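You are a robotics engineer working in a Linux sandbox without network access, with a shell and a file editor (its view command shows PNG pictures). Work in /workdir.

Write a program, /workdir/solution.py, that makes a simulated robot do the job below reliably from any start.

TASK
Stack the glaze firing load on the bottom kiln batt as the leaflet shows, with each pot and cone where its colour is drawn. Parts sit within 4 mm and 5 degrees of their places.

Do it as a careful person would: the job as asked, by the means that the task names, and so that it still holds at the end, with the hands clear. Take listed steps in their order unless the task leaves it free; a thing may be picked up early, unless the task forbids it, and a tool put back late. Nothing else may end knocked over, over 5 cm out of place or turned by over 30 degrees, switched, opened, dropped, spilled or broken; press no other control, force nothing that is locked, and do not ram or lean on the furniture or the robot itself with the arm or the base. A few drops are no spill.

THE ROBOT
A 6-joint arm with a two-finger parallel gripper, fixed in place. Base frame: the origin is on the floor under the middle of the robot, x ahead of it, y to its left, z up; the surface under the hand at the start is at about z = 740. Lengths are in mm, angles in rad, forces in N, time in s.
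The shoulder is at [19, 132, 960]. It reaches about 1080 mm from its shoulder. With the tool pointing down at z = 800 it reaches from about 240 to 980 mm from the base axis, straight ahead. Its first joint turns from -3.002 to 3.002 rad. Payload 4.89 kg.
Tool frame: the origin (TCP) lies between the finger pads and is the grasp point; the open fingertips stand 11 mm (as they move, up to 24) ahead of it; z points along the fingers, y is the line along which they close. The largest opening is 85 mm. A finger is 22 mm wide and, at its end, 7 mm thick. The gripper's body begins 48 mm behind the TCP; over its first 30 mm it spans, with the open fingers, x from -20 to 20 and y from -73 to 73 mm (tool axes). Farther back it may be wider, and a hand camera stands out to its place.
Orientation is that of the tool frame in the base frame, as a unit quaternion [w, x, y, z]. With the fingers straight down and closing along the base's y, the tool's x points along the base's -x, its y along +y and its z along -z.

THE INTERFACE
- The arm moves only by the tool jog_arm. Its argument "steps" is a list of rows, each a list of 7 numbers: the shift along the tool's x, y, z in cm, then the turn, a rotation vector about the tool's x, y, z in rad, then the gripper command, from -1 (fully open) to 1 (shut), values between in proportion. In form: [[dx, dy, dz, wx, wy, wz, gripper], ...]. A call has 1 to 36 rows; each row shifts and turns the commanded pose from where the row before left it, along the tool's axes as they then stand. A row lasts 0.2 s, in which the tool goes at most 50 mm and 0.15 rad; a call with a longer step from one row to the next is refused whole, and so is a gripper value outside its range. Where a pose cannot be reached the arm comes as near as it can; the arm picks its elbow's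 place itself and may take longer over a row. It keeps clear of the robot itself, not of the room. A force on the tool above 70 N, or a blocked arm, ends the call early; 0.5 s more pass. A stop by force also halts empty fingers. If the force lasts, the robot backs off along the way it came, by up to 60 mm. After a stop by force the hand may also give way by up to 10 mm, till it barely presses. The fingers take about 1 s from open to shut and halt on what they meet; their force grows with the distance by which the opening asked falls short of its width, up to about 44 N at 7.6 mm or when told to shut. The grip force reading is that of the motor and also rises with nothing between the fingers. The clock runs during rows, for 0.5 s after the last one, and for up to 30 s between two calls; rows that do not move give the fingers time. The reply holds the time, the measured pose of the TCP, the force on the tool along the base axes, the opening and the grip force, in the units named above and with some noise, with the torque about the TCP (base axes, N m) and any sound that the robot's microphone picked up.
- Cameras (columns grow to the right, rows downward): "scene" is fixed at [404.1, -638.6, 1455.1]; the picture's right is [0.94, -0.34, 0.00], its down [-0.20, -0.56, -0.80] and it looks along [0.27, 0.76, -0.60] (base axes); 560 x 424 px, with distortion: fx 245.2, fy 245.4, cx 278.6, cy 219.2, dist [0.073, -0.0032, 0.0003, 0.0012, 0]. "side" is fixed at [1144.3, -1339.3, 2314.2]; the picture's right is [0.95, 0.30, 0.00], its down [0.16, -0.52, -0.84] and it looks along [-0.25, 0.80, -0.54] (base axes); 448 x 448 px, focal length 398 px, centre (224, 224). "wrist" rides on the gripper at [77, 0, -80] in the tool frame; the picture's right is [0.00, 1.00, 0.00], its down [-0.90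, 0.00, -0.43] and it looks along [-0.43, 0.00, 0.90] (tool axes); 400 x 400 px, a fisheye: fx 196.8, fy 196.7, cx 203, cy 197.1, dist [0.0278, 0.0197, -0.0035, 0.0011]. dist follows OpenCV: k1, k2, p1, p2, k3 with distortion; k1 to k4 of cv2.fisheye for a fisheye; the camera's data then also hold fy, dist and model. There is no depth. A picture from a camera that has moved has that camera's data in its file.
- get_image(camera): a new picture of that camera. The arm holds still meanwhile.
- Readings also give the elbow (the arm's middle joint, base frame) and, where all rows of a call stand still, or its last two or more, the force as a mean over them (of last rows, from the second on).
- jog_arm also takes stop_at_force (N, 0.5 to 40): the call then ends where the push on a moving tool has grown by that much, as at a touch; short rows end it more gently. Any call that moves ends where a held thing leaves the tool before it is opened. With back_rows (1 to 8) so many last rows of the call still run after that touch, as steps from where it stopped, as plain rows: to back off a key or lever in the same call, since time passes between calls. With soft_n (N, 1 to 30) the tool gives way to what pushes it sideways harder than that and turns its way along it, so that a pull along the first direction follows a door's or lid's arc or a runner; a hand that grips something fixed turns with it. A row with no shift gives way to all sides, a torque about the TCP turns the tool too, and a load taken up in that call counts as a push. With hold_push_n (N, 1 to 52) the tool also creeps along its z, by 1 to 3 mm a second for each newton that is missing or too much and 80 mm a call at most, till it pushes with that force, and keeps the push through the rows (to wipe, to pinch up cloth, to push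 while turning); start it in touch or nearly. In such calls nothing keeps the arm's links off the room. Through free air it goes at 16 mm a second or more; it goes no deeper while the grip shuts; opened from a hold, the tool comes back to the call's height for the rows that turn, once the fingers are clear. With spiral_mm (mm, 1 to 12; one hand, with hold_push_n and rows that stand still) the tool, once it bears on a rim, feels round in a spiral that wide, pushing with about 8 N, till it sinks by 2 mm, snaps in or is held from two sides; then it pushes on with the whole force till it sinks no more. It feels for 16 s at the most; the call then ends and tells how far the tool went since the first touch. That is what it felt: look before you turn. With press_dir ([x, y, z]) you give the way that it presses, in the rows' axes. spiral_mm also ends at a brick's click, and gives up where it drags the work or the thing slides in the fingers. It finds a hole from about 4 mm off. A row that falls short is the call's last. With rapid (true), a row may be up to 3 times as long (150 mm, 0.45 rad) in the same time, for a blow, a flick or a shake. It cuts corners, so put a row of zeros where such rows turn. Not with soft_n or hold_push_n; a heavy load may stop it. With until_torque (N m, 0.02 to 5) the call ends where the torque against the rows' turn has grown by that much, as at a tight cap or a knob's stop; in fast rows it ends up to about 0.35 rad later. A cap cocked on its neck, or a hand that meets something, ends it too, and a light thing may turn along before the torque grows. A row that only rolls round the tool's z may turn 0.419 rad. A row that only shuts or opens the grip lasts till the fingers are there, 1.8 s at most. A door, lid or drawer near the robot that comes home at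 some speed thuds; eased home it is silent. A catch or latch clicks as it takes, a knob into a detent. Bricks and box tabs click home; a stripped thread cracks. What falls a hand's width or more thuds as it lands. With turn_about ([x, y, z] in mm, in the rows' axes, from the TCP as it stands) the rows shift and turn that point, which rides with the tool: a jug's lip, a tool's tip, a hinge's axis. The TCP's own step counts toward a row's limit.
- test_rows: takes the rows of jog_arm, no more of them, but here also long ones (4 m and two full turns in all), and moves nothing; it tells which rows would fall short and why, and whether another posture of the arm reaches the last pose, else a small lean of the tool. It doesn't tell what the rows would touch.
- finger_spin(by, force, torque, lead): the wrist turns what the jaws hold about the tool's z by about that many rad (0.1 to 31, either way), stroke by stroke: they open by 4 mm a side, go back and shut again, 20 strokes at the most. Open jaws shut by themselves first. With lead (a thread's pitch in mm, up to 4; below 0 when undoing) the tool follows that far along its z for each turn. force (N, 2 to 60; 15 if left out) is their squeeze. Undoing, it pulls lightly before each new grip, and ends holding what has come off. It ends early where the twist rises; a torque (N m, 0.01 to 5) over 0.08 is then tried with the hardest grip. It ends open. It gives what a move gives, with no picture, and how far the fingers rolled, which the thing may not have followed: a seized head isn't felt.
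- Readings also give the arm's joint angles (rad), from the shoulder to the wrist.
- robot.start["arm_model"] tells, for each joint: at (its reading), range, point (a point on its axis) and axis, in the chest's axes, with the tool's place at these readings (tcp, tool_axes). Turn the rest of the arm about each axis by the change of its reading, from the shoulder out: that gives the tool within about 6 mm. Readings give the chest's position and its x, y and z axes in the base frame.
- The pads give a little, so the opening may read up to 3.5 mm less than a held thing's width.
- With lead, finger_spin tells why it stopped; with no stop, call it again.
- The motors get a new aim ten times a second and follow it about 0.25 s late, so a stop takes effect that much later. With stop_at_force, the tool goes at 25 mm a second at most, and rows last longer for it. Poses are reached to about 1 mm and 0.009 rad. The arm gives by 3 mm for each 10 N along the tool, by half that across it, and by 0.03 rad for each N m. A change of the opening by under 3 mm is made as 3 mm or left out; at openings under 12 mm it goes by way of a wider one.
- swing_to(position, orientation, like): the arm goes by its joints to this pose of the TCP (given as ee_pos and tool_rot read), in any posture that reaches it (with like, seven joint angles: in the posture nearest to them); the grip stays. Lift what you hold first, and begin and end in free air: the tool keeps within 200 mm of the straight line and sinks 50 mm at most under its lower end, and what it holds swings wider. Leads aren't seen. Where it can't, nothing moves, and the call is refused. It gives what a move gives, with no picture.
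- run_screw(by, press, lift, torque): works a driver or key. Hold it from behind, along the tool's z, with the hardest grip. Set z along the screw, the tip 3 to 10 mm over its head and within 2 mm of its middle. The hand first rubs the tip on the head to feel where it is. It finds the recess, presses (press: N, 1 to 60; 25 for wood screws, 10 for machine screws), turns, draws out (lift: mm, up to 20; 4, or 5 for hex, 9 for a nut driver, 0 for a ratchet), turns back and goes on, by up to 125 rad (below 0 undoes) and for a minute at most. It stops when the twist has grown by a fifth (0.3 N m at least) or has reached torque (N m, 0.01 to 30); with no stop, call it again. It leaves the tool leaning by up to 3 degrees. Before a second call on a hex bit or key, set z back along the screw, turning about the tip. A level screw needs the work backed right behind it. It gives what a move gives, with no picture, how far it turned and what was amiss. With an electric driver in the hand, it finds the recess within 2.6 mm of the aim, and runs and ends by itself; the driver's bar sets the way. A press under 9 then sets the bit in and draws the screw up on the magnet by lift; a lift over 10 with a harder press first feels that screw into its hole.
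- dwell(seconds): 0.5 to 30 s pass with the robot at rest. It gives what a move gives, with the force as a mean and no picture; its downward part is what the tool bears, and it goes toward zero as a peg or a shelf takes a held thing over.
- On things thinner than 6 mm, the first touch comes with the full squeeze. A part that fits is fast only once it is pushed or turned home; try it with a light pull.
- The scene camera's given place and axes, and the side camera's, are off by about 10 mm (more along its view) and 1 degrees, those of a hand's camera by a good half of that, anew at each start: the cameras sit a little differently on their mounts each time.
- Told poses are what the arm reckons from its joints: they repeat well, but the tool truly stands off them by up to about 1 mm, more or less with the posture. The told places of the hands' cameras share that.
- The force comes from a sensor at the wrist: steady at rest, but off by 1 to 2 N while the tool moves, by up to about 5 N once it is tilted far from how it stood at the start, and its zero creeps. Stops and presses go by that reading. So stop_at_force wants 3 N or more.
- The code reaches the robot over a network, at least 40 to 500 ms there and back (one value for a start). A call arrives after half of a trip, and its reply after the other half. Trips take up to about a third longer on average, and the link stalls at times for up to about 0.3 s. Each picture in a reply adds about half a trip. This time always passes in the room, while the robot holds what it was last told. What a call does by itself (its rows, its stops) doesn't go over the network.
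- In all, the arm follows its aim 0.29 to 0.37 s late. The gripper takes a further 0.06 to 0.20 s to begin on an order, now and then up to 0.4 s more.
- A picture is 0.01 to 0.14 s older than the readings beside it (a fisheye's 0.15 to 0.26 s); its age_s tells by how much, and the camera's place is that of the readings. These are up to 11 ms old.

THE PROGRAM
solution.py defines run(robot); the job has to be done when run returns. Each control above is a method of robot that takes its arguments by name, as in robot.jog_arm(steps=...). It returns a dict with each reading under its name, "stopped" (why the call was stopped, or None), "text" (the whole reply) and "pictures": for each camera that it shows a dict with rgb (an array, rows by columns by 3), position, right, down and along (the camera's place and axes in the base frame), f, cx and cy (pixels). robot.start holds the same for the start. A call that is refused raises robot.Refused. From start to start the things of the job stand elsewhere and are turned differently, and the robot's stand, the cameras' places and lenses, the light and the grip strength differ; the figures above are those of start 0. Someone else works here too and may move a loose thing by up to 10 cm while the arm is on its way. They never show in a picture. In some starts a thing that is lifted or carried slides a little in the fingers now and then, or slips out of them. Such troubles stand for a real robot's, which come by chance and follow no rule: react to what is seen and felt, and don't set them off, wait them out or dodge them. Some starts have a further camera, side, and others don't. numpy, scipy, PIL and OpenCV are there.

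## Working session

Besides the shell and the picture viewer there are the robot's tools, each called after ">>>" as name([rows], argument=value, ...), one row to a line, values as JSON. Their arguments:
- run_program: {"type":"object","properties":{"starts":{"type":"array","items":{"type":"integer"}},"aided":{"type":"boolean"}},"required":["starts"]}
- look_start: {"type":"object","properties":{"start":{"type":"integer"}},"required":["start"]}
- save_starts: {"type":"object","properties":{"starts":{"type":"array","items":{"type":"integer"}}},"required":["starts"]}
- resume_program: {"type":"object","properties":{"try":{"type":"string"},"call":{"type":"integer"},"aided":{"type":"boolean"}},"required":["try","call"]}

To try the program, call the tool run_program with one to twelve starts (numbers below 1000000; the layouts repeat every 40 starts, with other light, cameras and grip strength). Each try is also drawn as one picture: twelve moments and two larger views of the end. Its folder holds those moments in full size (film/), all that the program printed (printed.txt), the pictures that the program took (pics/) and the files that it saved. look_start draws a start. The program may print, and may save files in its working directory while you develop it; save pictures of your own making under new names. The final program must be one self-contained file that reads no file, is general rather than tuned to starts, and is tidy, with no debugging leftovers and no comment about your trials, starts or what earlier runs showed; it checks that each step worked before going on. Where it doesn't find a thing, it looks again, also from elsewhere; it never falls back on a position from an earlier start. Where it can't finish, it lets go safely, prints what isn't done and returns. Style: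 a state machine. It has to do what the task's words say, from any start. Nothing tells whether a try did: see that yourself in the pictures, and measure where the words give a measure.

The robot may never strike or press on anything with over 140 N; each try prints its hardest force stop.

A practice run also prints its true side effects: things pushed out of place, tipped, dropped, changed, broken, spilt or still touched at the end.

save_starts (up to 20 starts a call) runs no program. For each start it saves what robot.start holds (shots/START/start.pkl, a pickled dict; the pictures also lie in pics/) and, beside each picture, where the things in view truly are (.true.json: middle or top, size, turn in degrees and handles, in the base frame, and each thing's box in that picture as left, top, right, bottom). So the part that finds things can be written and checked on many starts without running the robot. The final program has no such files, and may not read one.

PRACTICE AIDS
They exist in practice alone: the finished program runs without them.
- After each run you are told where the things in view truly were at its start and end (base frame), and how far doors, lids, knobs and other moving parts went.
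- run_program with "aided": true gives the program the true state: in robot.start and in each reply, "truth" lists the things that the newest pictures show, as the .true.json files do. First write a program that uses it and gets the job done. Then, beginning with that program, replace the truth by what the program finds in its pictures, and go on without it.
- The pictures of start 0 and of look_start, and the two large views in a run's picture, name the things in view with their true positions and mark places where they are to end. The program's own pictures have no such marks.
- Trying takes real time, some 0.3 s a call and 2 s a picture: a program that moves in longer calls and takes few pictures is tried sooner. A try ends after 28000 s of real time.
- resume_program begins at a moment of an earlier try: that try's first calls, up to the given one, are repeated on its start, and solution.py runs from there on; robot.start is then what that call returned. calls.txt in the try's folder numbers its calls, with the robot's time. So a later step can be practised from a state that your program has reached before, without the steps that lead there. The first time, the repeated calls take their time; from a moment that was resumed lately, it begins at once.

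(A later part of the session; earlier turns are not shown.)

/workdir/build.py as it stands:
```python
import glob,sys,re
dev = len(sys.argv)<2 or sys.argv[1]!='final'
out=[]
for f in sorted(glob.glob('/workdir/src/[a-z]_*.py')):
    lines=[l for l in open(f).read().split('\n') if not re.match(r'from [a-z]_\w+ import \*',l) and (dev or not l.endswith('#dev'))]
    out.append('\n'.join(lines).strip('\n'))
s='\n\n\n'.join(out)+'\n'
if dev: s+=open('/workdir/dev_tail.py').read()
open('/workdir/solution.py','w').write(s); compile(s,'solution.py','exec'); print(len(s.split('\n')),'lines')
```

>>> run_program(starts=[2124,2129,2133,2139,2142,2148,2151,2156], aided=true)

```text
start 2124: the program ran to its end; ended at 766 s after 327 calls; force stops 0; side effects: none; picture: runs/027_start2124/film.png
truly, at the start (base frame, mm): bottom kiln batt middle [800.0, 50.0, 750.0], turned 90.0 degrees; kiln prop middle [537.0, -341.0, 776.0], turned 109.0 degrees; round setter middle [827.0, -331.0, 754.0], turned 117.0 degrees; kiln prop middle [643.0, -213.0, 785.0], turned -179.0 degrees; round setter middle [910.0, -278.0, 754.0], turned -150.0 degrees; kiln prop middle [628.0, 72.0, 776.0], turned 109.0 degrees; round setter middle [840.0, -118.0, 754.0], turned -168.0 degrees; blue thumb pot middle [728.0, -208.0, 771.0], turned 95.0 degrees; yellow thumb pot middle [728.0, -306.0, 771.0], turned 66.0 degrees; teal thumb pot middle [926.0, -167.0, 771.0], turned 144.0 degrees; pink thumb pot middle [832.0, -219.0, 771.0], turned -30.0 degrees; green thumb pot middle [741.0, -84.0, 764.0], turned -177.0 degrees; perforated shelf middle [727.0, 330.0, 773.0], turned 82.0 degrees; cone holder middle [927.0, 263.0, 757.0], turned -111.0 degrees; red firing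 cone middle [851.0, 375.0, 779.0], turned 82.0 degrees; white firing cone middle [835.0, 256.0, 779.0], turned 82.0 degrees
truly, at the end (base frame, mm): bottom kiln batt middle [800.0, 50.0, 750.0], turned 90.0 degrees; kiln prop middle [857.0, 138.0, 788.0], turned 168.0 degrees; round setter middle [767.0, 110.0, 757.0], turned 150.0 degrees; kiln prop middle [857.0, -38.0, 788.0], turned -156.0 degrees; round setter middle [835.0, 49.0, 757.0], turned -125.0 degrees; kiln prop middle [741.0, 50.0, 788.0], turned 103.0 degrees; round setter middle [767.0, -11.0, 757.0], turned -154.0 degrees; blue thumb pot middle [769.0, -11.0, 779.0], turned 107.0 degrees; yellow thumb pot middle [836.0, 49.0, 779.0], turned 92.0 degrees; teal thumb pot middle [767.0, 109.0, 779.0], turned 156.0 degrees; pink thumb pot middle [763.0, -16.0, 848.0], turned -12.0 degrees; green thumb pot middle [764.0, 116.0, 848.0], turned 18.0 degrees; perforated shelf middle [799.0, 51.0, 822.0], turned 89.0 degrees; cone holder middle [847.0, 49.0, 834.0], turned -90.0 degrees; red firing cone middle [846.0, 16.0, 860.0], turned -150.0 degrees; white firing cone middle [849.0, 49.0, 860.0], turned 89.0 degrees
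inject {}
forced push pot 4.7
The load is stacked.
calls 327 real 1204 cpu 151

start 2129: the program ran to its end; ended at 1201 s after 457 calls; force stops 0; side effects: none; picture: runs/027_start2129/film.png
truly, at the start (base frame, mm): bottom kiln batt middle [850.0, 179.0, 750.0], turned 175.0 degrees; kiln prop middle [548.0, -235.0, 776.0], turned 23.0 degrees; round setter middle [942.0, -213.0, 754.0], turned 165.0 degrees; kiln prop middle [603.0, -101.0, 753.0], turned -94.0 degrees; round setter middle [892.0, -127.0, 754.0], turned 3.0 degrees; kiln prop middle [651.0, 124.0, 776.0], turned -172.0 degrees; round setter middle [945.0, 2.0, 754.0], turned 129.0 degrees; blue thumb pot middle [829.0, -14.0, 771.0], turned 142.0 degrees; yellow thumb pot middle [760.0, -228.0, 771.0], turned -164.0 degrees; teal thumb pot middle [835.0, -211.0, 771.0], turned 89.0 degrees; pink thumb pot middle [809.0, -135.0, 771.0], turned 61.0 degrees; green thumb pot middle [758.0, -34.0, 771.0], turned 89.0 degrees; perforated shelf middle [710.0, 434.0, 773.0], turned 95.0 degrees; cone holder middle [928.0, 519.0, 757.0], turned -100.0 degrees; red firing cone middle [822.0, 503.0, 779.0], turned 95.0 degrees; white firing cone middle [832.0, 383.0, 779.0], turned 95.0 degrees
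truly, at the end (base frame, mm): bottom kiln batt middle [850.0, 179.0, 750.0], turned 175.0 degrees; kiln prop middle [845.0, 122.0, 788.0], turned 61.0 degrees; round setter middle [853.0, 216.0, 757.0], turned -169.0 degrees; kiln prop middle [942.0, 229.0, 788.0], turned -1.0 degrees; round setter middle [787.0, 153.0, 757.0], turned 20.0 degrees; kiln prop middle [767.0, 244.0, 788.0], turned -163.0 degrees; round setter middle [906.0, 143.0, 757.0], turned 136.0 degrees; blue thumb pot middle [907.0, 143.0, 779.0], turned 161.0 degrees; yellow thumb pot middle [853.0, 216.0, 779.0], turned -128.0 degrees; teal thumb pot middle [787.0, 153.0, 779.0], turned 122.0 degrees; pink thumb pot middle [912.0, 138.0, 848.0], turned 79.0 degrees; green thumb pot middle [781.0, 150.0, 848.0], turned 102.0 degrees; perforated shelf middle [850.0, 179.0, 822.0], turned 175.0 degrees; cone holder middle [854.0, 227.0, 834.0], turned 175.0 degrees; red firing cone middle [891.0, 223.0, 860.0], turned 55.0 degrees; white firing cone middle [855.0, 226.0, 860.0], turned 55.0 degrees
inject {'prop': [1, 40.83721388396964], 'cone': [1, 55.98391376400571]}
forced push prop inf
carry: the prop has left the fingers
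carry: the cone has left the fingers
choose: there is no grip for step 8: grey cone at [36.0, 0.0] on the holder
choose: there is no grip for step 8: grey cone at [36.0, 0.0] on the holder
The load is stacked.
calls 457 real 1848 cpu 358

start 2133: the program ran to its end; ended at 923 s after 373 calls; force stops 0; side effects: none; picture: runs/027_start2133/film.png
truly, at the start (base frame, mm): bottom kiln batt middle [644.0, 58.0, 750.0], turned -91.0 degrees; kiln prop middle [852.0, 462.0, 753.0], turned -82.0 degrees; round setter middle [541.0, 425.0, 754.0], turned 120.0 degrees; kiln prop middle [880.0, 295.0, 776.0], turned -10.0 degrees; round setter middle [509.0, 316.0, 754.0], turned -4.0 degrees; kiln prop middle [815.0, 15.0, 776.0], turned -4.0 degrees; round setter middle [541.0, 240.0, 754.0], turned -87.0 degrees; blue thumb pot middle [627.0, 330.0, 771.0], turned 64.0 degrees; yellow thumb pot middle [706.0, 224.0, 771.0], turned -102.0 degrees; teal thumb pot middle [612.0, 421.0, 771.0], turned -87.0 degrees; pink thumb pot middle [714.0, 354.0, 771.0], turned 95.0 degrees; green thumb pot middle [627.0, 227.0, 771.0], turned 104.0 degrees; perforated shelf middle [715.0, -214.0, 773.0], turned -88.0 degrees; cone holder middle [498.0, -95.0, 757.0], turned 67.0 degrees; red firing cone middle [600.0, -279.0, 779.0], turned -88.0 degrees; white firing cone middle [595.0, -159.0, 779.0], turned -88.0 degrees
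truly, at the end (base frame, mm): bottom kiln batt middle [644.0, 58.0, 750.0], turned -91.0 degrees; kiln prop middle [584.0, -30.0, 788.0], turned 86.0 degrees; round setter middle [675.0, -3.0, 757.0], turned 84.0 degrees; kiln prop middle [588.0, 147.0, 788.0], turned -17.0 degrees; round setter middle [608.0, 58.0, 757.0], turned -19.0 degrees; kiln prop middle [702.0, 56.0, 788.0], turned 16.0 degrees; round setter middle [678.0, 117.0, 757.0], turned -104.0 degrees; blue thumb pot middle [677.0, 117.0, 779.0], turned 50.0 degrees; yellow thumb pot middle [609.0, 58.0, 779.0], turned -123.0 degrees; teal thumb pot middle [675.0, -3.0, 779.0], turned -125.0 degrees; pink thumb pot middle [681.0, 122.0, 848.0], turned 81.0 degrees; green thumb pot middle [678.0, -10.0, 848.0], turned 84.0 degrees; perforated shelf middle [645.0, 57.0, 822.0], turned -92.0 degrees; cone holder middle [597.0, 57.0, 834.0], turned 88.0 degrees; red firing cone middle [599.0, 96.0, 860.0], turned 149.0 degrees; white firing cone middle [595.0, 57.0, 860.0], turned -91.0 degrees
inject {'setter': [2, 30.748868648544946], 'holder': [0, 51.33558609506853]}
carry: the setter has left the fingers
forced push prop inf
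carry: the holder has left the fingers
carry: the cone can't be set down in this grip
The load is stacked.
calls 373 real 1374 cpu 156

start 2139: the program ran to its end; ended at 987 s after 396 calls; force stops 0; side effects: none; picture: runs/027_start2139/film.png
truly, at the start (base frame, mm): bottom kiln batt middle [780.0, 96.0, 750.0], turned 93.0 degrees; kiln prop middle [669.0, -296.0, 785.0], turned -7.0 degrees; round setter middle [930.0, -272.0, 754.0], turned 127.0 degrees; kiln prop middle [579.0, -228.0, 753.0], turned -91.0 degrees; round setter middle [905.0, -180.0, 754.0], turned 90.0 degrees; kiln prop middle [623.0, 114.0, 776.0], turned -13.0 degrees; round setter middle [944.0, -50.0, 753.0], turned 136.0 degrees; blue thumb pot middle [858.0, -81.0, 771.0], turned 158.0 degrees; yellow thumb pot middle [743.0, -268.0, 771.0], turned 90.0 degrees; teal thumb pot middle [839.0, -280.0, 771.0], turned -95.0 degrees; pink thumb pot middle [793.0, -193.0, 771.0], turned -99.0 degrees; green thumb pot middle [753.0, -115.0, 771.0], turned -137.0 degrees; perforated shelf middle [715.0, 414.0, 773.0], turned 91.0 degrees; cone holder middle [950.0, 297.0, 757.0], turned 132.0 degrees; red firing cone middle [831.0, 476.0, 779.0], turned 91.0 degrees; white firing cone middle [833.0, 356.0, 779.0], turned 91.0 degrees
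truly, at the end (base frame, mm): bottom kiln batt middle [780.0, 96.0, 750.0], turned 93.0 degrees; kiln prop middle [843.0, 11.0, 788.0], turned 19.0 degrees; round setter middle [747.0, 154.0, 757.0], turned 158.0 degrees; kiln prop middle [834.0, 187.0, 788.0], turned -78.0 degrees; round setter middle [752.0, 35.0, 757.0], turned 101.0 degrees; kiln prop middle [723.0, 93.0, 788.0], turned -12.0 degrees; round setter middle [816.0, 97.0, 757.0], turned 137.0 degrees; blue thumb pot middle [752.0, 34.0, 779.0], turned 172.0 degrees; yellow thumb pot middle [817.0, 97.0, 779.0], turned 117.0 degrees; teal thumb pot middle [747.0, 154.0, 779.0], turned -60.0 degrees; pink thumb pot middle [748.0, 29.0, 848.0], turned -80.0 degrees; green thumb pot middle [741.0, 159.0, 848.0], turned -110.0 degrees; perforated shelf middle [781.0, 96.0, 822.0], turned 93.0 degrees; cone holder middle [829.0, 97.0, 834.0], turned 93.0 degrees; red firing cone middle [830.0, 64.0, 860.0], turned -148.0 degrees; white firing cone middle [831.0, 97.0, 860.0], turned 97.0 degrees
inject {'prop': [0, 51.554662738762055]}
forced push prop inf
carry: the prop has left the fingers
carry: stopped in row 8: the held thing left the tool; the commanded pose is now the measured one
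The load is stacked.
calls 396 real 1532 cpu 171

start 2142: the program ran to its end; ended at 882 s after 365 calls; force stops 0; side effects: none; picture: runs/027_start2142/film.png
truly, at the start (base frame, mm): bottom kiln batt middle [857.0, 7.0, 750.0], turned -95.0 degrees; kiln prop middle [590.0, -427.0, 753.0], turned 132.0 degrees; round setter middle [927.0, -369.0, 754.0], turned -126.0 degrees; kiln prop middle [541.0, -256.0, 776.0], turned 178.0 degrees; round setter middle [934.0, -269.0, 754.0], turned -21.0 degrees; kiln prop middle [668.0, 40.0, 776.0], turned 66.0 degrees; round setter middle [905.0, -192.0, 754.0], turned 90.0 degrees; blue thumb pot middle [830.0, -264.0, 771.0], turned -86.0 degrees; yellow thumb pot middle [729.0, -346.0, 771.0], turned 171.0 degrees; teal thumb pot middle [833.0, -358.0, 771.0], turned 147.0 degrees; pink thumb pot middle [749.0, -261.0, 771.0], turned 44.0 degrees; green thumb pot middle [743.0, -192.0, 771.0], turned 90.0 degrees; perforated shelf middle [738.0, 299.0, 773.0], turned 89.0 degrees; cone holder middle [928.0, 210.0, 757.0], turned -88.0 degrees; red firing cone middle [857.0, 356.0, 779.0], turned 89.0 degrees; white firing cone middle [854.0, 236.0, 779.0], turned 89.0 degrees
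truly, at the end (base frame, mm): bottom kiln batt middle [857.0, 7.0, 750.0], turned -95.0 degrees; kiln prop middle [915.0, 3.0, 788.0], turned -162.0 degrees; round setter middle [893.0, 64.0, 757.0], turned -99.0 degrees; kiln prop middle [792.0, -75.0, 788.0], turned -165.0 degrees; round setter middle [820.0, 10.0, 757.0], turned -4.0 degrees; kiln prop middle [807.0, 99.0, 788.0], turned 54.0 degrees; round setter middle [884.0, -55.0, 757.0], turned 96.0 degrees; blue thumb pot middle [894.0, 64.0, 779.0], turned -56.0 degrees; yellow thumb pot middle [822.0, 10.0, 779.0], turned -159.0 degrees; teal thumb pot middle [884.0, -55.0, 779.0], turned 169.0 degrees; pink thumb pot middle [898.0, 70.0, 848.0], turned 69.0 degrees; green thumb pot middle [888.0, -61.0, 848.0], turned 109.0 degrees; perforated shelf middle [858.0, 7.0, 822.0], turned -95.0 degrees; cone holder middle [810.0, 12.0, 834.0], turned -94.0 degrees; red firing cone middle [814.0, 45.0, 860.0], turned 27.0 degrees; white firing cone middle [811.0, 10.0, 860.0], turned 25.0 degrees
inject {'prop': [0, 58.63257250085763], 'holder': [0, 34.414041475887714]}
forced push prop inf
carry: the prop has left the fingers
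carry: the holder has left the fingers
The load is stacked.
calls 365 real 1354 cpu 143

start 2148: the program ran to its end; ended at 884 s after 375 calls; force stops 0; side effects: none; picture: runs/027_start2148/film.png
truly, at the start (base frame, mm): bottom kiln batt middle [881.0, 59.0, 750.0], turned 90.0 degrees; kiln prop middle [505.0, -348.0, 776.0], turned -61.0 degrees; round setter middle [727.0, -155.0, 754.0], turned -2.0 degrees; kiln prop middle [634.0, -192.0, 785.0], turned 0.0 degrees; round setter middle [851.0, -220.0, 754.0], turned -50.0 degrees; kiln prop middle [660.0, 101.0, 776.0], turned 124.0 degrees; round setter middle [901.0, -124.0, 754.0], turned 94.0 degrees; blue thumb pot middle [805.0, -94.0, 771.0], turned -87.0 degrees; yellow thumb pot middle [751.0, -336.0, 771.0], turned -108.0 degrees; teal thumb pot middle [825.0, -328.0, 771.0], turned 68.0 degrees; pink thumb pot middle [938.0, -290.0, 771.0], turned 120.0 degrees; green thumb pot middle [751.0, -236.0, 771.0], turned -116.0 degrees; perforated shelf middle [733.0, 328.0, 773.0], turned 91.0 degrees; cone holder middle [943.0, 368.0, 757.0], turned 71.0 degrees; red firing cone middle [850.0, 389.0, 779.0], turned 91.0 degrees; white firing cone middle [851.0, 269.0, 779.0], turned 91.0 degrees
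truly, at the end (base frame, mm): bottom kiln batt middle [881.0, 59.0, 750.0], turned 90.0 degrees; kiln prop middle [939.0, 148.0, 788.0], turned 63.0 degrees; round setter middle [848.0, 119.0, 757.0], turned -33.0 degrees; kiln prop middle [822.0, 60.0, 788.0], turned 123.0 degrees; round setter middle [848.0, -1.0, 757.0], turned 99.0 degrees; blue thumb pot middle [849.0, 0.0, 779.0], turned -72.0 degrees; teal thumb pot middle [848.0, 119.0, 779.0], turned 94.0 degrees; pink thumb pot middle [844.0, -6.0, 848.0], turned 143.0 degrees; green thumb pot middle [844.0, 125.0, 848.0], turned -87.0 degrees; perforated shelf middle [880.0, 60.0, 822.0], turned 90.0 degrees; cone holder middle [927.0, 60.0, 834.0], turned 89.0 degrees; red firing cone middle [926.0, 27.0, 860.0], turned -150.0 degrees; white firing cone middle [929.0, 60.0, 860.0], turned 88.0 degrees; grey firing cone middle [926.0, 94.0, 860.0], turned -31.0 degrees; ware board middle [791.0, -219.0, 744.0], turned 94.0 degrees; ware board middle [808.0, 329.0, 754.0], turned 91.0 degrees
inject {'setter': [2, 57.508385174549275], 'prop': [2, 58.926156451954924]}
carry: the setter has left the fingers
carry: the prop has left the fingers
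forced push prop 5.1
pick: stopped in row 4: the held thing left the tool; the commanded pose is now the measured one
The load is stacked.
calls 375 real 1449 cpu 171

start 2151: the program ran to its end; ended at 837 s after 316 calls; force stops 0; side effects: none; picture: runs/027_start2151/film.png
truly, at the start (base frame, mm): bottom kiln batt middle [775.0, 27.0, 750.0], turned 13.0 degrees; kiln prop middle [571.0, -383.0, 776.0], turned 179.0 degrees; round setter middle [748.0, -295.0, 754.0], turned 120.0 degrees; kiln prop middle [560.0, -295.0, 776.0], turned 167.0 degrees; round setter middle [947.0, -296.0, 754.0], turned -70.0 degrees; kiln prop middle [670.0, -160.0, 785.0], turned -67.0 degrees; round setter middle [931.0, -150.0, 753.0], turned 17.0 degrees; blue thumb pot middle [824.0, -192.0, 771.0], turned 90.0 degrees; yellow thumb pot middle [743.0, -368.0, 771.0], turned 90.0 degrees; teal thumb pot middle [827.0, -389.0, 771.0], turned 75.0 degrees; pink thumb pot middle [828.0, -303.0, 771.0], turned -158.0 degrees; green thumb pot middle [741.0, -215.0, 771.0], turned -75.0 degrees; perforated shelf middle [718.0, 301.0, 773.0], turned 87.0 degrees; cone holder middle [943.0, 183.0, 757.0], turned 5.0 degrees; red firing cone middle [839.0, 354.0, 779.0], turned 87.0 degrees; white firing cone middle [832.0, 234.0, 779.0], turned 87.0 degrees
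truly, at the end (base frame, mm): bottom kiln batt middle [775.0, 27.0, 750.0], turned 13.0 degrees; kiln prop middle [763.0, 83.0, 788.0], turned -136.0 degrees; round setter middle [710.0, 44.0, 757.0], turned 139.0 degrees; kiln prop middle [874.0, -11.0, 788.0], turned -163.0 degrees; kiln prop middle [702.0, -50.0, 788.0], turned -50.0 degrees; round setter middle [783.0, -9.0, 757.0], turned 14.0 degrees; blue thumb pot middle [710.0, 44.0, 779.0], turned 111.0 degrees; yellow thumb pot middle [783.0, -10.0, 779.0], turned 111.0 degrees; pink thumb pot middle [704.0, 46.0, 848.0], turned -132.0 degrees; green thumb pot middle [832.0, 75.0, 848.0], turned -54.0 degrees; perforated shelf middle [776.0, 26.0, 822.0], turned 12.0 degrees; cone holder middle [785.0, -21.0, 834.0], turned 13.0 degrees; red firing cone middle [752.0, -28.0, 860.0], turned 133.0 degrees; white firing cone middle [786.0, -24.0, 860.0], turned 13.0 degrees; grey firing cone middle [821.0, -12.0, 860.0], turned 133.0 degrees; leaflet middle [454.0, 28.0, 873.0], turned 89.0 degrees
inject {'prop': [2, 42.07237209389252]}
carry: the prop has left the fingers
The load is stacked.
calls 316 real 1347 cpu 125

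start 2156: the program ran to its end; ended at 1931 s after 647 calls; force stops 0; side effects: none; picture: runs/027_start2156/film.png
truly, at the start (base frame, mm): bottom kiln batt middle [776.0, 98.0, 750.0], turned -90.0 degrees; kiln prop middle [541.0, -293.0, 776.0], turned 85.0 degrees; round setter middle [985.0, -256.0, 754.0], turned 34.0 degrees; kiln prop middle [613.0, -145.0, 776.0], turned 48.0 degrees; round setter middle [956.0, -180.0, 754.0], turned 90.0 degrees; kiln prop middle [713.0, -92.0, 785.0], turned 90.0 degrees; round setter middle [970.0, -62.0, 754.0], turned 36.0 degrees; blue thumb pot middle [863.0, -72.0, 771.0], turned -82.0 degrees; yellow thumb pot middle [782.0, -195.0, 771.0], turned 129.0 degrees; teal thumb pot middle [861.0, -253.0, 771.0], turned 66.0 degrees; pink thumb pot middle [875.0, -180.0, 771.0], turned 90.0 degrees; green thumb pot middle [794.0, -92.0, 771.0], turned 90.0 degrees; perforated shelf middle [783.0, 377.0, 773.0], turned 92.0 degrees; cone holder middle [984.0, 310.0, 757.0], turned -59.0 degrees; red firing cone middle [898.0, 440.0, 779.0], turned 92.0 degrees; white firing cone middle [902.0, 321.0, 779.0], turned 92.0 degrees
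truly, at the end (base frame, mm): bottom kiln batt middle [776.0, 98.0, 750.0], turned -90.0 degrees; kiln prop middle [719.0, 186.0, 788.0], turned 141.0 degrees; round setter middle [809.0, 158.0, 757.0], turned 93.0 degrees; kiln prop middle [835.0, 98.0, 788.0], turned 76.0 degrees; round setter middle [741.0, 98.0, 757.0], turned 153.0 degrees; kiln prop middle [719.0, 10.0, 788.0], turned 102.0 degrees; round setter middle [809.0, 39.0, 757.0], turned 34.0 degrees; blue thumb pot middle [809.0, 159.0, 779.0], turned -60.0 degrees; yellow thumb pot middle [741.0, 99.0, 779.0], turned 157.0 degrees; teal thumb pot middle [810.0, 39.0, 779.0], turned 93.0 degrees; pink thumb pot middle [812.0, 165.0, 848.0], turned 115.0 degrees; green thumb pot middle [813.0, 33.0, 848.0], turned 100.0 degrees; perforated shelf middle [777.0, 99.0, 822.0], turned -90.0 degrees; cone holder middle [730.0, 99.0, 834.0], turned -90.0 degrees; red firing cone middle [730.0, 136.0, 860.0], turned 152.0 degrees; white firing cone middle [730.0, 98.0, 860.0], turned 31.0 degrees
inject {'prop': [1, 37.711960272944786], 'holder': [0, 69.25445111240256]}
carry: the prop has left the fingers
carry: the holder has left the fingers
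The load is stacked.
calls 647 real 2673 cpu 513
```

```bash
cd /workdir && python build.py >/dev/null; python t_end.py runs/027_*; echo; grep "INJECT holder" -A400 runs/027_start2156/notes.txt | grep "plan \|PRINT\|found\|dragged\|hooked\|check <\|look ahead" | cut -c1-220 | head -70
```

```text
runs/027_start2124 15 worst (1.6, 'white') dz 0 turn (1, 'white') tilt 0
runs/027_start2129 15 worst (1.5, 'setter') dz 0 turn (0, 'yellow') tilt 0
runs/027_start2133 15 worst (2.3, 'white') dz 0 turn (1, 'shelf') tilt 0
runs/027_start2139 15 worst (2.1, 'teal') dz 0 turn (4, 'white') tilt 0
runs/027_start2142 15 worst (1.3, 'green') dz 0 turn (2, 'red') tilt 0
runs/027_start2148 15 worst (2.8, 'red') dz 0 turn (2, 'white') tilt 0
runs/027_start2151 15 worst (2.1, 'green') dz 0 turn (1, 'shelf') tilt 0
runs/027_start2156 15 worst (2.2, 'teal') dz 0 turn (2, 'red') tilt 0

562 PRINT carry: the holder has left the fingers
570 2438 found terracotta holder <744.8 -371.2 740.0 y145.9 t0.0> 0.77 593 True
570 2439 plan step 7: terracotta holder at [0.0, -48.0] on the shelf <744.8 -371.2 740.0 y145.9 t0.0> 0.85 (2.00 None 0.00 7.00 0.00 3.14 [-0.67 0.92 1.22 2.14 1.57 -0.07])
583 2493 check <-0.5 0.5 -0.0 y0.4 t0.0> 0.77 169
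583 2497 plan step 8: white cone at [0.0, 0.0] on the holder <898.3 320.2 749.0 y84.9 t0.0> 2.72 (15.00 None 0.00 4.00 0.14 5.24 [0.21 1.12 0.79 2.04 1.54 -0.22])
601 2542 check <0.3 1.6 -0.0 y120.1 t0.0> 0.61 79
601 2543 plan step 8: red cone at [-36.0, 0.0] on the holder <896.5 441.6 749.0 y92.6 t0.0> 3.94 (19.00 None 0.00 7.00 0.28 5.24 [0.33 1.20 0.67 2.14 1.51 -0.23])
618 2589 check <-1.3 -0.4 -0.0 y-119.6 t0.0> 0.70 79
618 2590 plan step 8: grey cone at [36.0, 0.0] on the holder <898.4 381.7 749.0 y-27.1 t0.0> 3.19 (15.00 None 0.00 4.00 0.14 1.05 [0.27 1.20 0.62 1.95 1.53 -0.30])
634 2638 check <-0.5 -0.3 -0.0 y120.1 t0.0> 0.68 79
647 PRINT The load is stacked.
```

```bash
cd /workdir && grep "INJECT cone" -A400 runs/027_start2129/notes.txt | grep "plan \|PRINT\|found\|dragged\|hooked\|check <\|recheck .*cone" | cut -c1-200 | head -40; echo; grep -B22 -A22 "can't be set down" runs/027_start2133/notes.txt | grep -v "==\|track" | cut -c1-200; echo; for s in 2124 2148; do grep -A22 "FORCED" runs/027_start$s/notes.txt | grep "FORCED\|dragged\|hooked\|found\|recheck" | cut -c1-170; done
```

```text
318 PRINT carry: the cone has left the fingers
326 1264 recheck red cone <820.1 504.9 749.5 y96.7 t1.0> 0.61 212 0.60
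326 1265 found grey cone <998.2 505.4 740.0 y22.4 t0.0> 0.25 78 True
326 1267 plan step 8: red cone at [-36.0, 0.0] on the holder <819.7 504.2 749.0 y96.2 t0.0> 2.88 (15.00 None 0.00 4.00 0.14 5.24 [0.43 1.17 0.69 1.99 1.54 -0.20])
341 1327 check <-0.0 -0.0 0.0 y-119.7 t0.0> 0.71 79
341 1327 plan step 8: grey cone at [36.0, 0.0] on the holder <998.2 505.4 740.0 y22.4 t0.0> inf None
341 1377 plan aside cone inf None
341 1377 plan drag inf None
341 PRINT choose: there is no grip for step 8: grey cone at [36.0, 0.0] on the holder
347 1410 recheck grey cone <992.0 493.9 737.6 y30.0 t3.7> 0.02 212 0.01
367 1458 found grey cone <497.4 775.9 827.3 y-155.2 t85.9> 0.39 99 False
367 1458 plan step 8: grey cone at [36.0, 0.0] on the holder <497.4 775.9 827.3 y-155.2 t85.9> inf None
367 1509 plan aside cone inf None
367 1509 plan drag inf None
367 PRINT choose: there is no grip for step 8: grey cone at [36.0, 0.0] on the holder
373 1540 recheck grey cone <495.2 773.8 838.3 y-151.3 t102.3> -0.00 256 -0.00
393 1588 found grey cone <812.8 441.6 761.5 y79.4 t100.1> 0.43 412 False
393 1588 plan step 8: grey cone at [36.0, 0.0] on the holder <812.8 441.6 761.5 y79.4 t100.1> inf None
393 1646 plan aside cone 8.49 (1.30 None 21 11.00 0.61 3.14 True 27.50 [0.51 1.04 1.35 3.07 2.01 0.57] <740.0 -206.0 749.0 y-16.9 t0.0>)
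406 1702 check <-0.8 0.9 -0.0 y5.1 t0.0> 0.37 31
406 1707 plan step 8: grey cone at [36.0, 0.0] on the holder <739.5 -204.9 749.0 y-11.8 t0.0> 2.61 (15.00 None 0.00 4.00 0.00 1.05 [-0.48 0.74 1.50 2.24 1.57 -1.32])
423 1755 check <-0.8 0.2 0.0 y120.3 t0.0> 0.63 79
435 1785 plan step 7: terracotta holder at [0.0, -48.0] on the shelf <853.0 230.3 825.6 y174.9 t0.0> 0.83 (2.00 None 0.00 7.00 0.00 3.14 [0.12 0.93 0.95 1.88 1.57 0.21])
444 1812 check <-0.3 -0.1 -0.0 y-0.2 t0.0> 0.63 142
457 PRINT The load is stacked.

317 1188 in hand True [0.77 -0.30 -0.01] 0.49 0.67 25 13.50
319 1196 in hand True [0.53 0.12 0.01] -0.02 0.48 26 13.50
323 1208 probe 0 True [-0.30 -0.47 0.41] [1.30 0.40 0.20]
326 1214 check <0.8 0.8 -0.0 y119.6 t0.0> 0.66 79
326 1219 plan step 8: red cone at [-36.0, 0.0] on the holder <602.5 -279.6 749.0 y-89.2 t0.0> 2.73 (15.00 None 0.00 4.00 0.00 0.00 [-0.70 0.57 1.83 2.40 1.57 0.86])
328 1225 locate [0.57 -1.01 0.00] 0.63 0.98 79 (0.99)
331 1232 gripped <-0.5 0.4 0.9 y0.1 t0.3> [0.40 0.20 0.10] 13.50 16.40
335 1247 in hand False [-2.83 0.02 -2.83] 12.35 0.71 28 13.50
335 PRINT carry: the cone can't be set down in this grip
338 1257 in hand True [3.39 -0.05 2.84] -12.32 0.68 25 13.50
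340 1263 in hand True [-0.01 -0.07 0.00] 0.00 0.65 25 13.50
341 1268 touch True [0.22 -0.08 -0.31] [0.50 0.40 0.40]
344 1273 check <0.6 -1.4 -0.0 y-119.9 t0.0> 0.76 79
344 1276 plan step 8: red cone at [-36.0, 0.0] on the holder <722.9 279.2 749.0 y-97.0 t0.0> 2.73 (15.00 None 0.00 4.00 0.00 2.09 [0.21 0.76 1.45 2.22 1.57 -0.19])
346 1285 locate [0.87 2.11 -0.00] 0.88 0.93 79 (1.00)
349 1294 gripped <-0.1 0.3 0.4 y0.2 t0.3> [0.70 0.10 -0.10] 13.50 16.70
353 1309 in hand True [-0.58 -0.48 -0.02] 0.26 0.64 31 13.50
355 1318 in hand True [-0.13 0.25 -0.01] 0.23 0.56 26 13.50

223  904 FORCED push pot 4.74 <737.4 -272.4 764.0 y77.5 t77.3> <710.5 -285.7 764.0 y77.5 t77.3> <754.8 -263.9 775.3 y-153.9 t180.0>
228  918 hooked <-0.1 -0.2 2.0 y0.0 t0.4> [0.17 -0.17 -1.98] [-0.20 0.00 0.50]
229  921 dragged False [-30.43 -15.27 -1.88] [-0.10 0.20 0.20]
236  934 recheck green pot <710.1 -286.6 764.9 y75.8 t77.4> 0.56 311 0.55
236  934 found green pot <710.0 -286.9 764.0 y-64.7 t77.3> 0.52 310 True
197  860 FORCED push prop 5.11 <496.8 -362.4 753.0 y-33.6 t90.0> <513.4 -337.4 753.0 y-33.6 t90.0> <444.8 -440.7 766.2 y146.4 t180.0>
202  883 hooked <-0.3 -0.9 2.3 y-0.2 t0.4> [-0.19 -0.90 -2.32] [0.60 -1.10 0.10]
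203  887 dragged False [20.31 33.80 -1.92] [-0.80 -0.60 0.10]
210  904 recheck white prop <509.3 -333.9 752.7 y-31.7 t89.7> 0.59 310 0.57
```

```bash
cd /workdir; ls; wc -l src/*.py solution.py; grep -n "plan \|dragged\|found\|look ahead\|PRINT" runs/027_start2156/notes.txt | head -150
```

```text
ba0.py
base.py
build.py
cal0.npy
calls.py
cam.py
collect_run.py
collect_tail.py
colours.pkl
colours2.pkl
dev.py
dev_tail.py
e1.py
e2.py
e3.py
e4.py
e5.py
ed.py
f1.txt
f_cone.txt
f_hold.txt
f_pot.txt
f_prop.txt
force.py
inject.py
lay.py
leaf0.pkl
lint.py
mkset.py
mkstates.py
n.sh
pics
pics.py
res.sh
resume_tail.py
rp.py
runs
shots
snaps.py
solution.py
src
src_009
src_011
src_012
src_013
src_014
src_017
src_018
src_019
src_020
src_021
src_023
src_024
src_025
src_027
start0
stats.py
t.py
t2.py
t_1178.py
t_2025.py
t_bias.py
t_comp.py
t_cones.py
t_drag.py
t_dragged.py
t_early.py
t_end.py
t_fall.py
t_far.py
t_feas.py
t_gap.py
t_gap2.py
t_hand.py
t_hook.py
t_lean.py
t_model.py
t_odd.py
t_pd.py
t_plans.py
t_probe.py
t_probe2.py
t_push.py
t_recheck.py
t_rods.py
t_routes.py
t_search.py
t_stat.py
t_stat2.py
t_top.py
t_touch.py
th.py
v
   178 src/a_geo.py
   135 src/b_shape.py
    94 src/c_parts.py
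   180 src/d_view.py
   125 src/f_fit.py
   400 src/g_search.py
   414 src/h_plan.py
    73 src/i_arm.py
   347 src/j_bench.py
   582 src/k_job.py
  2586 solution.py
  5114 total
11: 45  153 found white shelf <783.4 378.3 769.0 y91.6 t0.0> 0.65 1550 True
12: 45  166 found blue pot <863.7 -71.1 749.0 y97.8 t0.0> 0.51 521 True
14: 45  179 found yellow pot <782.8 -194.2 749.0 y77.1 t0.0> 0.48 556 True
16: 45  196 found teal pot <861.8 -252.1 749.0 y49.2 t0.0> 0.45 563 True
18: 45  211 found pink pot <875.2 -178.9 749.0 y79.2 t0.0> 0.41 544 True
20: 45  220 found green pot <794.2 -91.2 749.0 y94.5 t0.0> 0.49 579 True
22: 45  229 found terracotta holder <984.8 311.0 749.0 y121.3 t0.0> 0.68 1041 True
24: 45  235 found white setter <971.3 -60.9 749.0 y107.3 t0.0> 0.53 475 True
25: 45  235 found white setter <986.5 -255.3 749.0 y106.1 t0.0> 0.49 446 True
26: 45  235 found white setter <956.7 -179.1 749.0 y86.1 t0.0> 0.45 468 True
28: 45  242 found white prop <542.1 -292.7 740.0 y53.8 t0.0> 0.55 574 True
29: 45  242 found white prop <613.7 -144.2 740.0 y99.2 t0.0> 0.48 534 True
30: 45  242 found white prop <713.3 -91.3 749.0 y93.6 t0.0> 0.44 617 True
32: 45  246 found red cone <896.6 441.6 749.0 y91.4 t0.0> 0.56 281 True
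34: 45  249 found white cone <900.0 321.5 749.0 y90.0 t0.0> 0.50 321 True
36: 45  254 found grey cone <898.3 381.6 749.0 y-27.7 t0.0> 0.46 334 True
39: 45  257 plan step 2: white setter at [60.0, 32.0] on the batt <971.3 -60.9 749.0 y107.3 t0.0> 0.85 (2.00 None 0.00 7.00 -0.28 [-0.27 1.15 0.81 2.14 1.37 2.33])
54: 59  322 plan step 2: white setter at [0.0, -36.0] on the batt <956.7 -179.1 749.0 y86.1 t0.0> 0.83 (2.00 None 0.00 7.00 -0.28 [-0.39 1.13 0.85 2.22 1.42 2.58])
69: 72  363 plan step 2: white setter at [-60.0, 32.0] on the batt <986.5 -255.3 749.0 y106.1 t0.0> 1.39 (2.00 None 0.00 7.00 -0.56 [-0.47 1.18 0.89 2.58 1.32 2.71])
84: 85  411 plan step 3: blue pot at [-60.0, 32.0] on the batt <863.7 -71.1 749.0 y97.8 t0.0> 0.60 (39 12 0.00 7.00 0.00 [-0.26 0.94 1.08 2.02 1.57 0.39])
99: 98  466 plan step 3: yellow pot at [0.0, -36.0] on the batt <782.8 -194.2 749.0 y77.1 t0.0> 0.60 (39 12 0.00 7.00 0.00 [-0.44 0.81 1.34 2.15 1.57 -1.00])
114:111  525 plan step 3: teal pot at [60.0, 32.0] on the batt <861.8 -252.1 749.0 y49.2 t0.0> 0.63 (39 12 0.00 7.00 0.00 [-0.46 1.03 0.91 1.94 1.57 1.03])
129:124  578 plan step 4: white prop at [88.0, -58.0] on the batt <713.3 -91.3 749.0 y93.6 t0.0> 0.60 (48 14 0.00 7.00 0.00 [-0.34 0.62 1.66 2.28 1.57 -0.67])
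146:139  626 plan step 4: white prop at [0.0, 58.0] on the batt <613.7 -144.2 740.0 y99.2 t0.0> 0.95 (48 14 0.00 7.00 0.14 [-0.53 0.51 1.86 2.26 1.49 -2.53])
153:150 PRINT carry: the prop has left the fingers
158:158  676 found white prop <613.5 -144.9 740.0 y-12.2 t0.0> 0.49 379 True
161:158  679 plan step 4: white prop at [0.0, 58.0] on the batt <613.5 -144.9 740.0 y-12.2 t0.0> 0.92 (48 14 0.00 7.00 0.14 [-0.52 0.52 1.85 2.24 1.51 -2.67])
178:175  759 plan step 4: white prop at [-88.0, -58.0] on the batt <541.8 -292.7 740.0 y49.2 t0.0> 0.60 (48 14 0.00 7.00 0.00 [-0.79 0.47 1.96 2.44 1.57 0.19])
207:199  839 plan step 5: white shelf at [0.0, 0.0] on the batt <783.4 378.3 769.0 y91.6 t0.0> 0.32 (-5.00 None 0.00 0.00 0.00 1.57 [0.32 0.97 1.04 2.02 1.57 -2.85])
224:214  901 look ahead inf
225:214  910 plan aside holder inf None
226:214  916 plan drag 22.49 ([36.00 -0.00 11.00] <963.5 340.8 786.5 y-159.3 t149.6> [0.20 1.19 0.84 2.55 1.49 -0.14] <976.2 308.5 749.0 y126.4 t0.0>)
231:220  943 dragged False [-13.94 -5.40 -1.47] [1.70 1.70 3.40]
238:227  960 look ahead inf
239:227  969 plan aside holder inf None
240:227  978 plan drag 22.34 ([36.00 -0.00 11.00] <955.5 338.8 786.6 y-159.3 t154.2> [0.20 1.18 0.81 2.44 1.50 -0.14] <979.1 298.4 749.0 y127.2 t0.0>)
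245:233 1005 dragged False [0.99 -14.36 1.30] [1.10 2.50 3.30]
252:240 1022 look ahead inf
253:240 1031 plan aside holder inf None
254:240 1037 plan drag 22.68 ([36.00 0.00 11.00] <956.9 328.6 786.6 y-152.7 t154.2> [0.18 1.17 0.82 2.43 1.44 -0.27] <974.7 310.3 749.0 y122.5 t0.0>)
259:246 1063 dragged False [-2.85 14.13 0.80] [1.80 -0.40 1.90]
266:253 1081 look ahead inf
267:253 1089 plan aside holder inf None
268:253 1097 plan drag 22.50 ([36.00 -0.00 11.00] <955.2 343.0 786.6 y-151.9 t154.2> [0.19 1.19 0.80 2.42 1.44 -0.27] <978.4 302.4 749.0 y126.4 t0.0>)
273:259 1125 dragged False [1.53 -15.16 1.30] [1.20 2.00 2.50]
280:266 1147 look ahead inf
281:266 1155 plan aside holder inf None
282:266 1162 plan drag 22.68 ([-36.00 0.00 11.00] <993.7 270.6 786.2 y30.6 t145.0> [0.08 1.20 0.86 2.62 1.32 2.76] <971.4 296.7 749.0 y119.0 t0.0>)
287:273 1193 dragged False [-10.61 -8.76 -1.56] [2.00 0.50 3.40]
294:280 1212 look ahead inf
295:280 1219 plan aside holder inf None
296:280 1223 plan drag 22.67 ([36.00 -0.00 11.00] <951.4 327.3 786.6 y-159.8 t154.2> [0.19 1.16 0.86 2.46 1.50 -0.14] <967.7 308.1 749.0 y119.7 t0.0>)
301:286 1249 dragged False [-2.50 14.39 1.30] [2.10 -1.90 2.40]
308:293 1277 look ahead inf
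309:293 1285 plan aside holder inf None
310:293 1291 plan drag 22.10 ([36.00 0.00 11.00] <949.6 341.0 786.6 y-159.0 t154.2> [0.21 1.17 0.84 2.45 1.50 -0.14] <974.6 300.0 749.0 y120.5 t0.0>)
315:299 1321 dragged False [7.22 -12.98 1.80] [0.90 2.30 2.70]
322:306 1340 look ahead inf
323:306 1348 plan aside holder inf None
324:306 1354 plan drag 22.28 ([-36.00 0.00 11.00] <989.1 265.5 786.2 y30.3 t145.0> [0.08 1.18 0.89 2.63 1.32 2.76] <966.5 297.3 749.0 y115.0 t0.0>)
329:313 1384 dragged False [-14.05 -3.94 -1.16] [2.10 0.50 0.20]
336:320 1401 look ahead inf
337:320 1410 plan aside holder inf None
338:320 1416 plan drag 22.30 ([36.00 -0.00 11.00] <951.4 331.7 786.6 y-152.4 t154.2> [0.18 1.16 0.85 2.44 1.44 -0.27] <964.2 310.8 749.0 y113.7 t0.0>)
343:326 1443 dragged False [-2.09 14.33 1.80] [2.50 -0.80 2.40]
350:333 1461 look ahead inf
351:333 1470 plan aside holder inf None
352:333 1475 plan drag 21.76 ([-36.00 0.00 11.00] <976.2 277.9 786.2 y31.3 t145.0> [0.09 1.16 0.94 2.66 1.32 2.76] <967.0 301.7 749.0 y112.5 t0.0>)
357:340 1505 dragged False [0.15 -14.23 -1.05] [2.10 1.70 1.80]
364:347 1522 look ahead inf
365:347 1531 plan aside holder inf None
366:347 1537 plan drag 21.94 ([-36.00 -0.00 11.00] <977.3 267.2 786.2 y30.6 t145.0> [0.08 1.16 0.95 2.67 1.32 2.76] <960.9 295.8 749.0 y108.7 t0.0>)
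371:354 1569 dragged False [-10.01 -9.88 -1.46] [2.10 1.70 0.70]
378:361 1585 look ahead inf
379:361 1599 plan aside holder 7.12 (2.00 None -15 7.00 0.59 0.00 True 66.72 [0.02 1.24 0.71 2.19 1.02 -1.14] <746.3 -371.2 740.0 y-28.4 t0.0>)
380:361 1604 plan drag 21.57 ([-36.00 0.00 11.00] <970.4 259.5 786.2 y30.3 t145.0> [0.07 1.13 1.00 2.69 1.31 2.76] <958.0 306.7 749.0 y106.8 t0.0>)
385:368 1638 dragged False [-6.33 13.14 -0.66] [1.70 -0.20 0.30]
392:375 1654 look ahead inf
393:375 1665 plan aside holder 7.43 (2.00 None -15 7.00 0.59 0.00 True 66.72 [0.03 1.23 0.72 2.19 1.02 -1.14] <746.3 -371.2 740.0 y-28.4 t0.0>)
394:375 1671 plan drag 21.24 ([36.00 -0.00 11.00] <946.5 342.6 786.6 y-158.9 t154.2> [0.21 1.16 0.85 2.46 1.50 -0.14] <964.2 298.3 749.0 y107.6 t0.0>)
399:381 1698 dragged False [7.01 -13.11 0.40] [0.50 1.50 1.30]
406:388 1716 look ahead inf
407:388 1725 plan aside holder 7.15 (2.00 None -15 7.00 0.59 0.00 True 66.72 [0.02 1.24 0.72 2.21 1.03 -1.10] <746.3 -371.2 740.0 y-28.4 t0.0>)
408:388 1730 plan drag 20.85 ([-36.00 -0.00 11.00] <971.9 261.2 786.2 y30.4 t145.0> [0.07 1.14 0.99 2.69 1.31 2.76] <957.6 295.6 749.0 y101.1 t0.0>)
413:395 1760 dragged False [-13.94 -4.04 -1.16] [3.50 0.90 2.90]
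420:402 1776 look ahead inf
421:402 1789 plan aside holder 6.51 (2.00 None 0 7.00 0.59 0.00 True 57.41 [0.03 1.23 0.71 2.15 1.01 -1.20] <746.3 -371.2 740.0 y-28.4 t0.0>)
422:402 1795 plan drag 21.10 ([-36.00 0.00 11.00] <961.5 258.8 786.2 y30.4 t145.0> [0.07 1.11 1.04 2.71 1.31 2.75] <953.1 307.0 749.0 y100.2 t0.0>)
427:409 1829 dragged False [-6.60 11.62 -1.46] [2.30 -1.00 3.10]
434:416 1846 look ahead inf
435:416 1858 plan aside holder 6.92 (2.00 None -15 7.00 0.59 0.00 True 57.41 [0.03 1.23 0.72 2.14 1.01 -1.22] <746.3 -371.2 740.0 y-28.4 t0.0>)
436:416 1863 plan drag 20.79 ([-36.00 -0.00 11.00] <956.6 271.5 786.2 y31.2 t145.0> [0.08 1.11 1.05 2.72 1.31 2.75] <953.9 297.2 749.0 y101.7 t0.0>)
441:423 1895 dragged False [1.41 -14.32 -1.56] [0.70 1.60 3.20]
448:430 1910 look ahead inf
449:430 1922 plan aside holder 6.57 (2.00 None 0 7.00 0.59 0.00 True 57.41 [0.03 1.23 0.73 2.15 1.01 -1.21] <746.3 -371.2 740.0 y-28.4 t0.0>)
450:430 1927 plan drag 21.49 ([-36.00 0.00 11.00] <958.2 260.1 786.2 y30.5 t145.0> [0.07 1.11 1.06 2.72 1.31 2.75] <953.0 309.5 749.0 y103.0 t0.0>)
455:437 1957 dragged False [-1.39 14.00 -1.56] [2.40 -1.10 2.70]
462:444 1972 look ahead inf
463:444 1983 plan aside holder 7.26 (2.00 None -15 7.00 0.59 0.00 True 57.41 [0.03 1.24 0.68 2.11 1.00 -1.24] <746.3 -371.2 740.0 y-28.4 t0.0>)
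464:444 1989 plan drag 20.95 ([36.00 -0.00 11.00] <944.7 347.2 786.6 y-151.4 t154.2> [0.20 1.16 0.85 2.44 1.44 -0.27] <962.6 295.1 749.0 y101.0 t0.0>)
469:450 2015 dragged False [11.53 -20.15 0.80] [0.40 0.60 0.20]
476:457 2031 look ahead inf
477:457 2040 plan aside holder 6.63 (2.00 None 0 7.00 0.59 0.00 True 57.41 [0.03 1.24 0.70 2.17 1.02 -1.15] <746.3 -371.2 740.0 y-28.4 t0.0>)
478:457 2046 plan drag 20.23 ([-36.00 -0.00 11.00] <966.0 258.2 786.2 y30.3 t145.0> [0.07 1.12 1.02 2.70 1.31 2.76] <955.4 298.4 749.0 y94.6 t0.0>)
483:464 2075 dragged False [-14.00 2.52 -1.16] [3.00 -1.00 3.30]
490:471 2089 look ahead inf
491:471 2101 plan aside holder 6.60 (2.00 None -15 7.00 0.59 0.00 True 57.41 [0.02 1.20 0.80 2.24 1.03 -1.12] <746.3 -371.2 740.0 y-28.4 t0.0>)
492:471 2105 plan drag 20.69 ([-36.00 0.00 11.00] <954.4 260.9 786.2 y30.7 t145.0> [0.07 1.10 1.07 2.73 1.31 2.75] <952.6 311.0 749.0 y97.5 t0.0>)
497:478 2134 dragged False [-0.44 14.04 -1.06] [1.80 -0.80 0.80]
504:485 2149 look ahead inf
505:485 2160 plan aside holder 7.30 (2.00 None -30 7.00 0.59 0.00 True 57.41 [0.02 1.22 0.75 2.19 1.02 -1.16] <746.3 -371.2 740.0 y-28.4 t0.0>)
506:485 2166 plan drag 20.33 ([-36.00 -0.00 11.00] <956.4 274.7 786.2 y31.4 t145.0> [0.09 1.11 1.04 2.72 1.31 2.75] <955.5 300.8 749.0 y98.7 t0.0>)
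511:492 2197 dragged False [1.42 -14.09 -1.46] [1.60 1.20 1.00]
518:499 2212 look ahead inf
519:499 2222 plan aside holder 6.71 (2.00 None -15 7.00 0.59 0.00 True 57.41 [0.02 1.22 0.75 2.19 1.02 -1.16] <746.3 -371.2 740.0 y-28.4 t0.0>)
520:499 2227 plan drag 20.53 ([-36.00 -0.00 11.00] <960.0 264.8 786.5 y30.8 t149.6> [0.09 1.12 0.98 2.58 1.35 2.74] <950.1 294.2 749.0 y95.2 t0.0>)
525:506 2258 dragged False [-9.97 -10.05 -0.27] [2.00 0.70 0.50]
532:513 2271 look ahead inf
533:513 2283 plan aside holder 5.72 (2.00 None 0 7.00 0.59 0.00 True 48.88 [0.03 1.25 0.67 2.06 0.99 -1.31] <746.3 -371.2 740.0 y-28.4 t0.0>)
545:525 2328 look ahead 0.85
546:525 2331 plan step 6: green pot at [66.0, 36.0] on the shelf <794.2 -91.3 749.0 y95.3 t0.0> 0.60 (39 12 0.00 7.00 0.00 [-0.31 0.79 1.37 2.16 1.57 -0.66])
561:538 2364 plan step 6: pink pot at [-66.0, 36.0] on the shelf <875.2 -178.9 749.0 y79.2 t0.0> 0.61 (39 12 0.00 7.00 0.00 [-0.38 1.01 0.94 1.95 1.57 -1.50])
576:551 2398 plan step 7: terracotta holder at [0.0, -48.0] on the shelf <746.1 -369.9 740.0 y-28.7 t0.0> 0.85 (2.00 None 0.00 7.00 0.00 0.00 [-0.67 0.92 1.22 2.14 1.57 -0.17])
583:562 PRINT carry: the holder has left the fingers
586:570 2438 found terracotta holder <744.8 -371.2 740.0 y145.9 t0.0> 0.77 593 True
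589:570 2439 plan step 7: terracotta holder at [0.0, -48.0] on the shelf <744.8 -371.2 740.0 y145.9 t0.0> 0.85 (2.00 None 0.00 7.00 0.00 3.14 [-0.67 0.92 1.22 2.14 1.57 -0.07])
604:583 2497 plan step 8: white cone at [0.0, 0.0] on the holder <898.3 320.2 749.0 y84.9 t0.0> 2.72 (15.00 None 0.00 4.00 0.14 5.24 [0.21 1.12 0.79 2.04 1.54 -0.22])
621:601 2543 plan step 8: red cone at [-36.0, 0.0] on the holder <896.5 441.6 749.0 y92.6 t0.0> 3.94 (19.00 None 0.00 7.00 0.28 5.24 [0.33 1.20 0.67 2.14 1.51 -0.23])
638:618 2590 plan step 8: grey cone at [36.0, 0.0] on the holder <898.4 381.7 749.0 y-27.1 t0.0> 3.19 (15.00 None 0.00 4.00 0.14 1.05 [0.27 1.20 0.62 1.95 1.53 -0.30])
665:647 PRINT The load is stacked.
```

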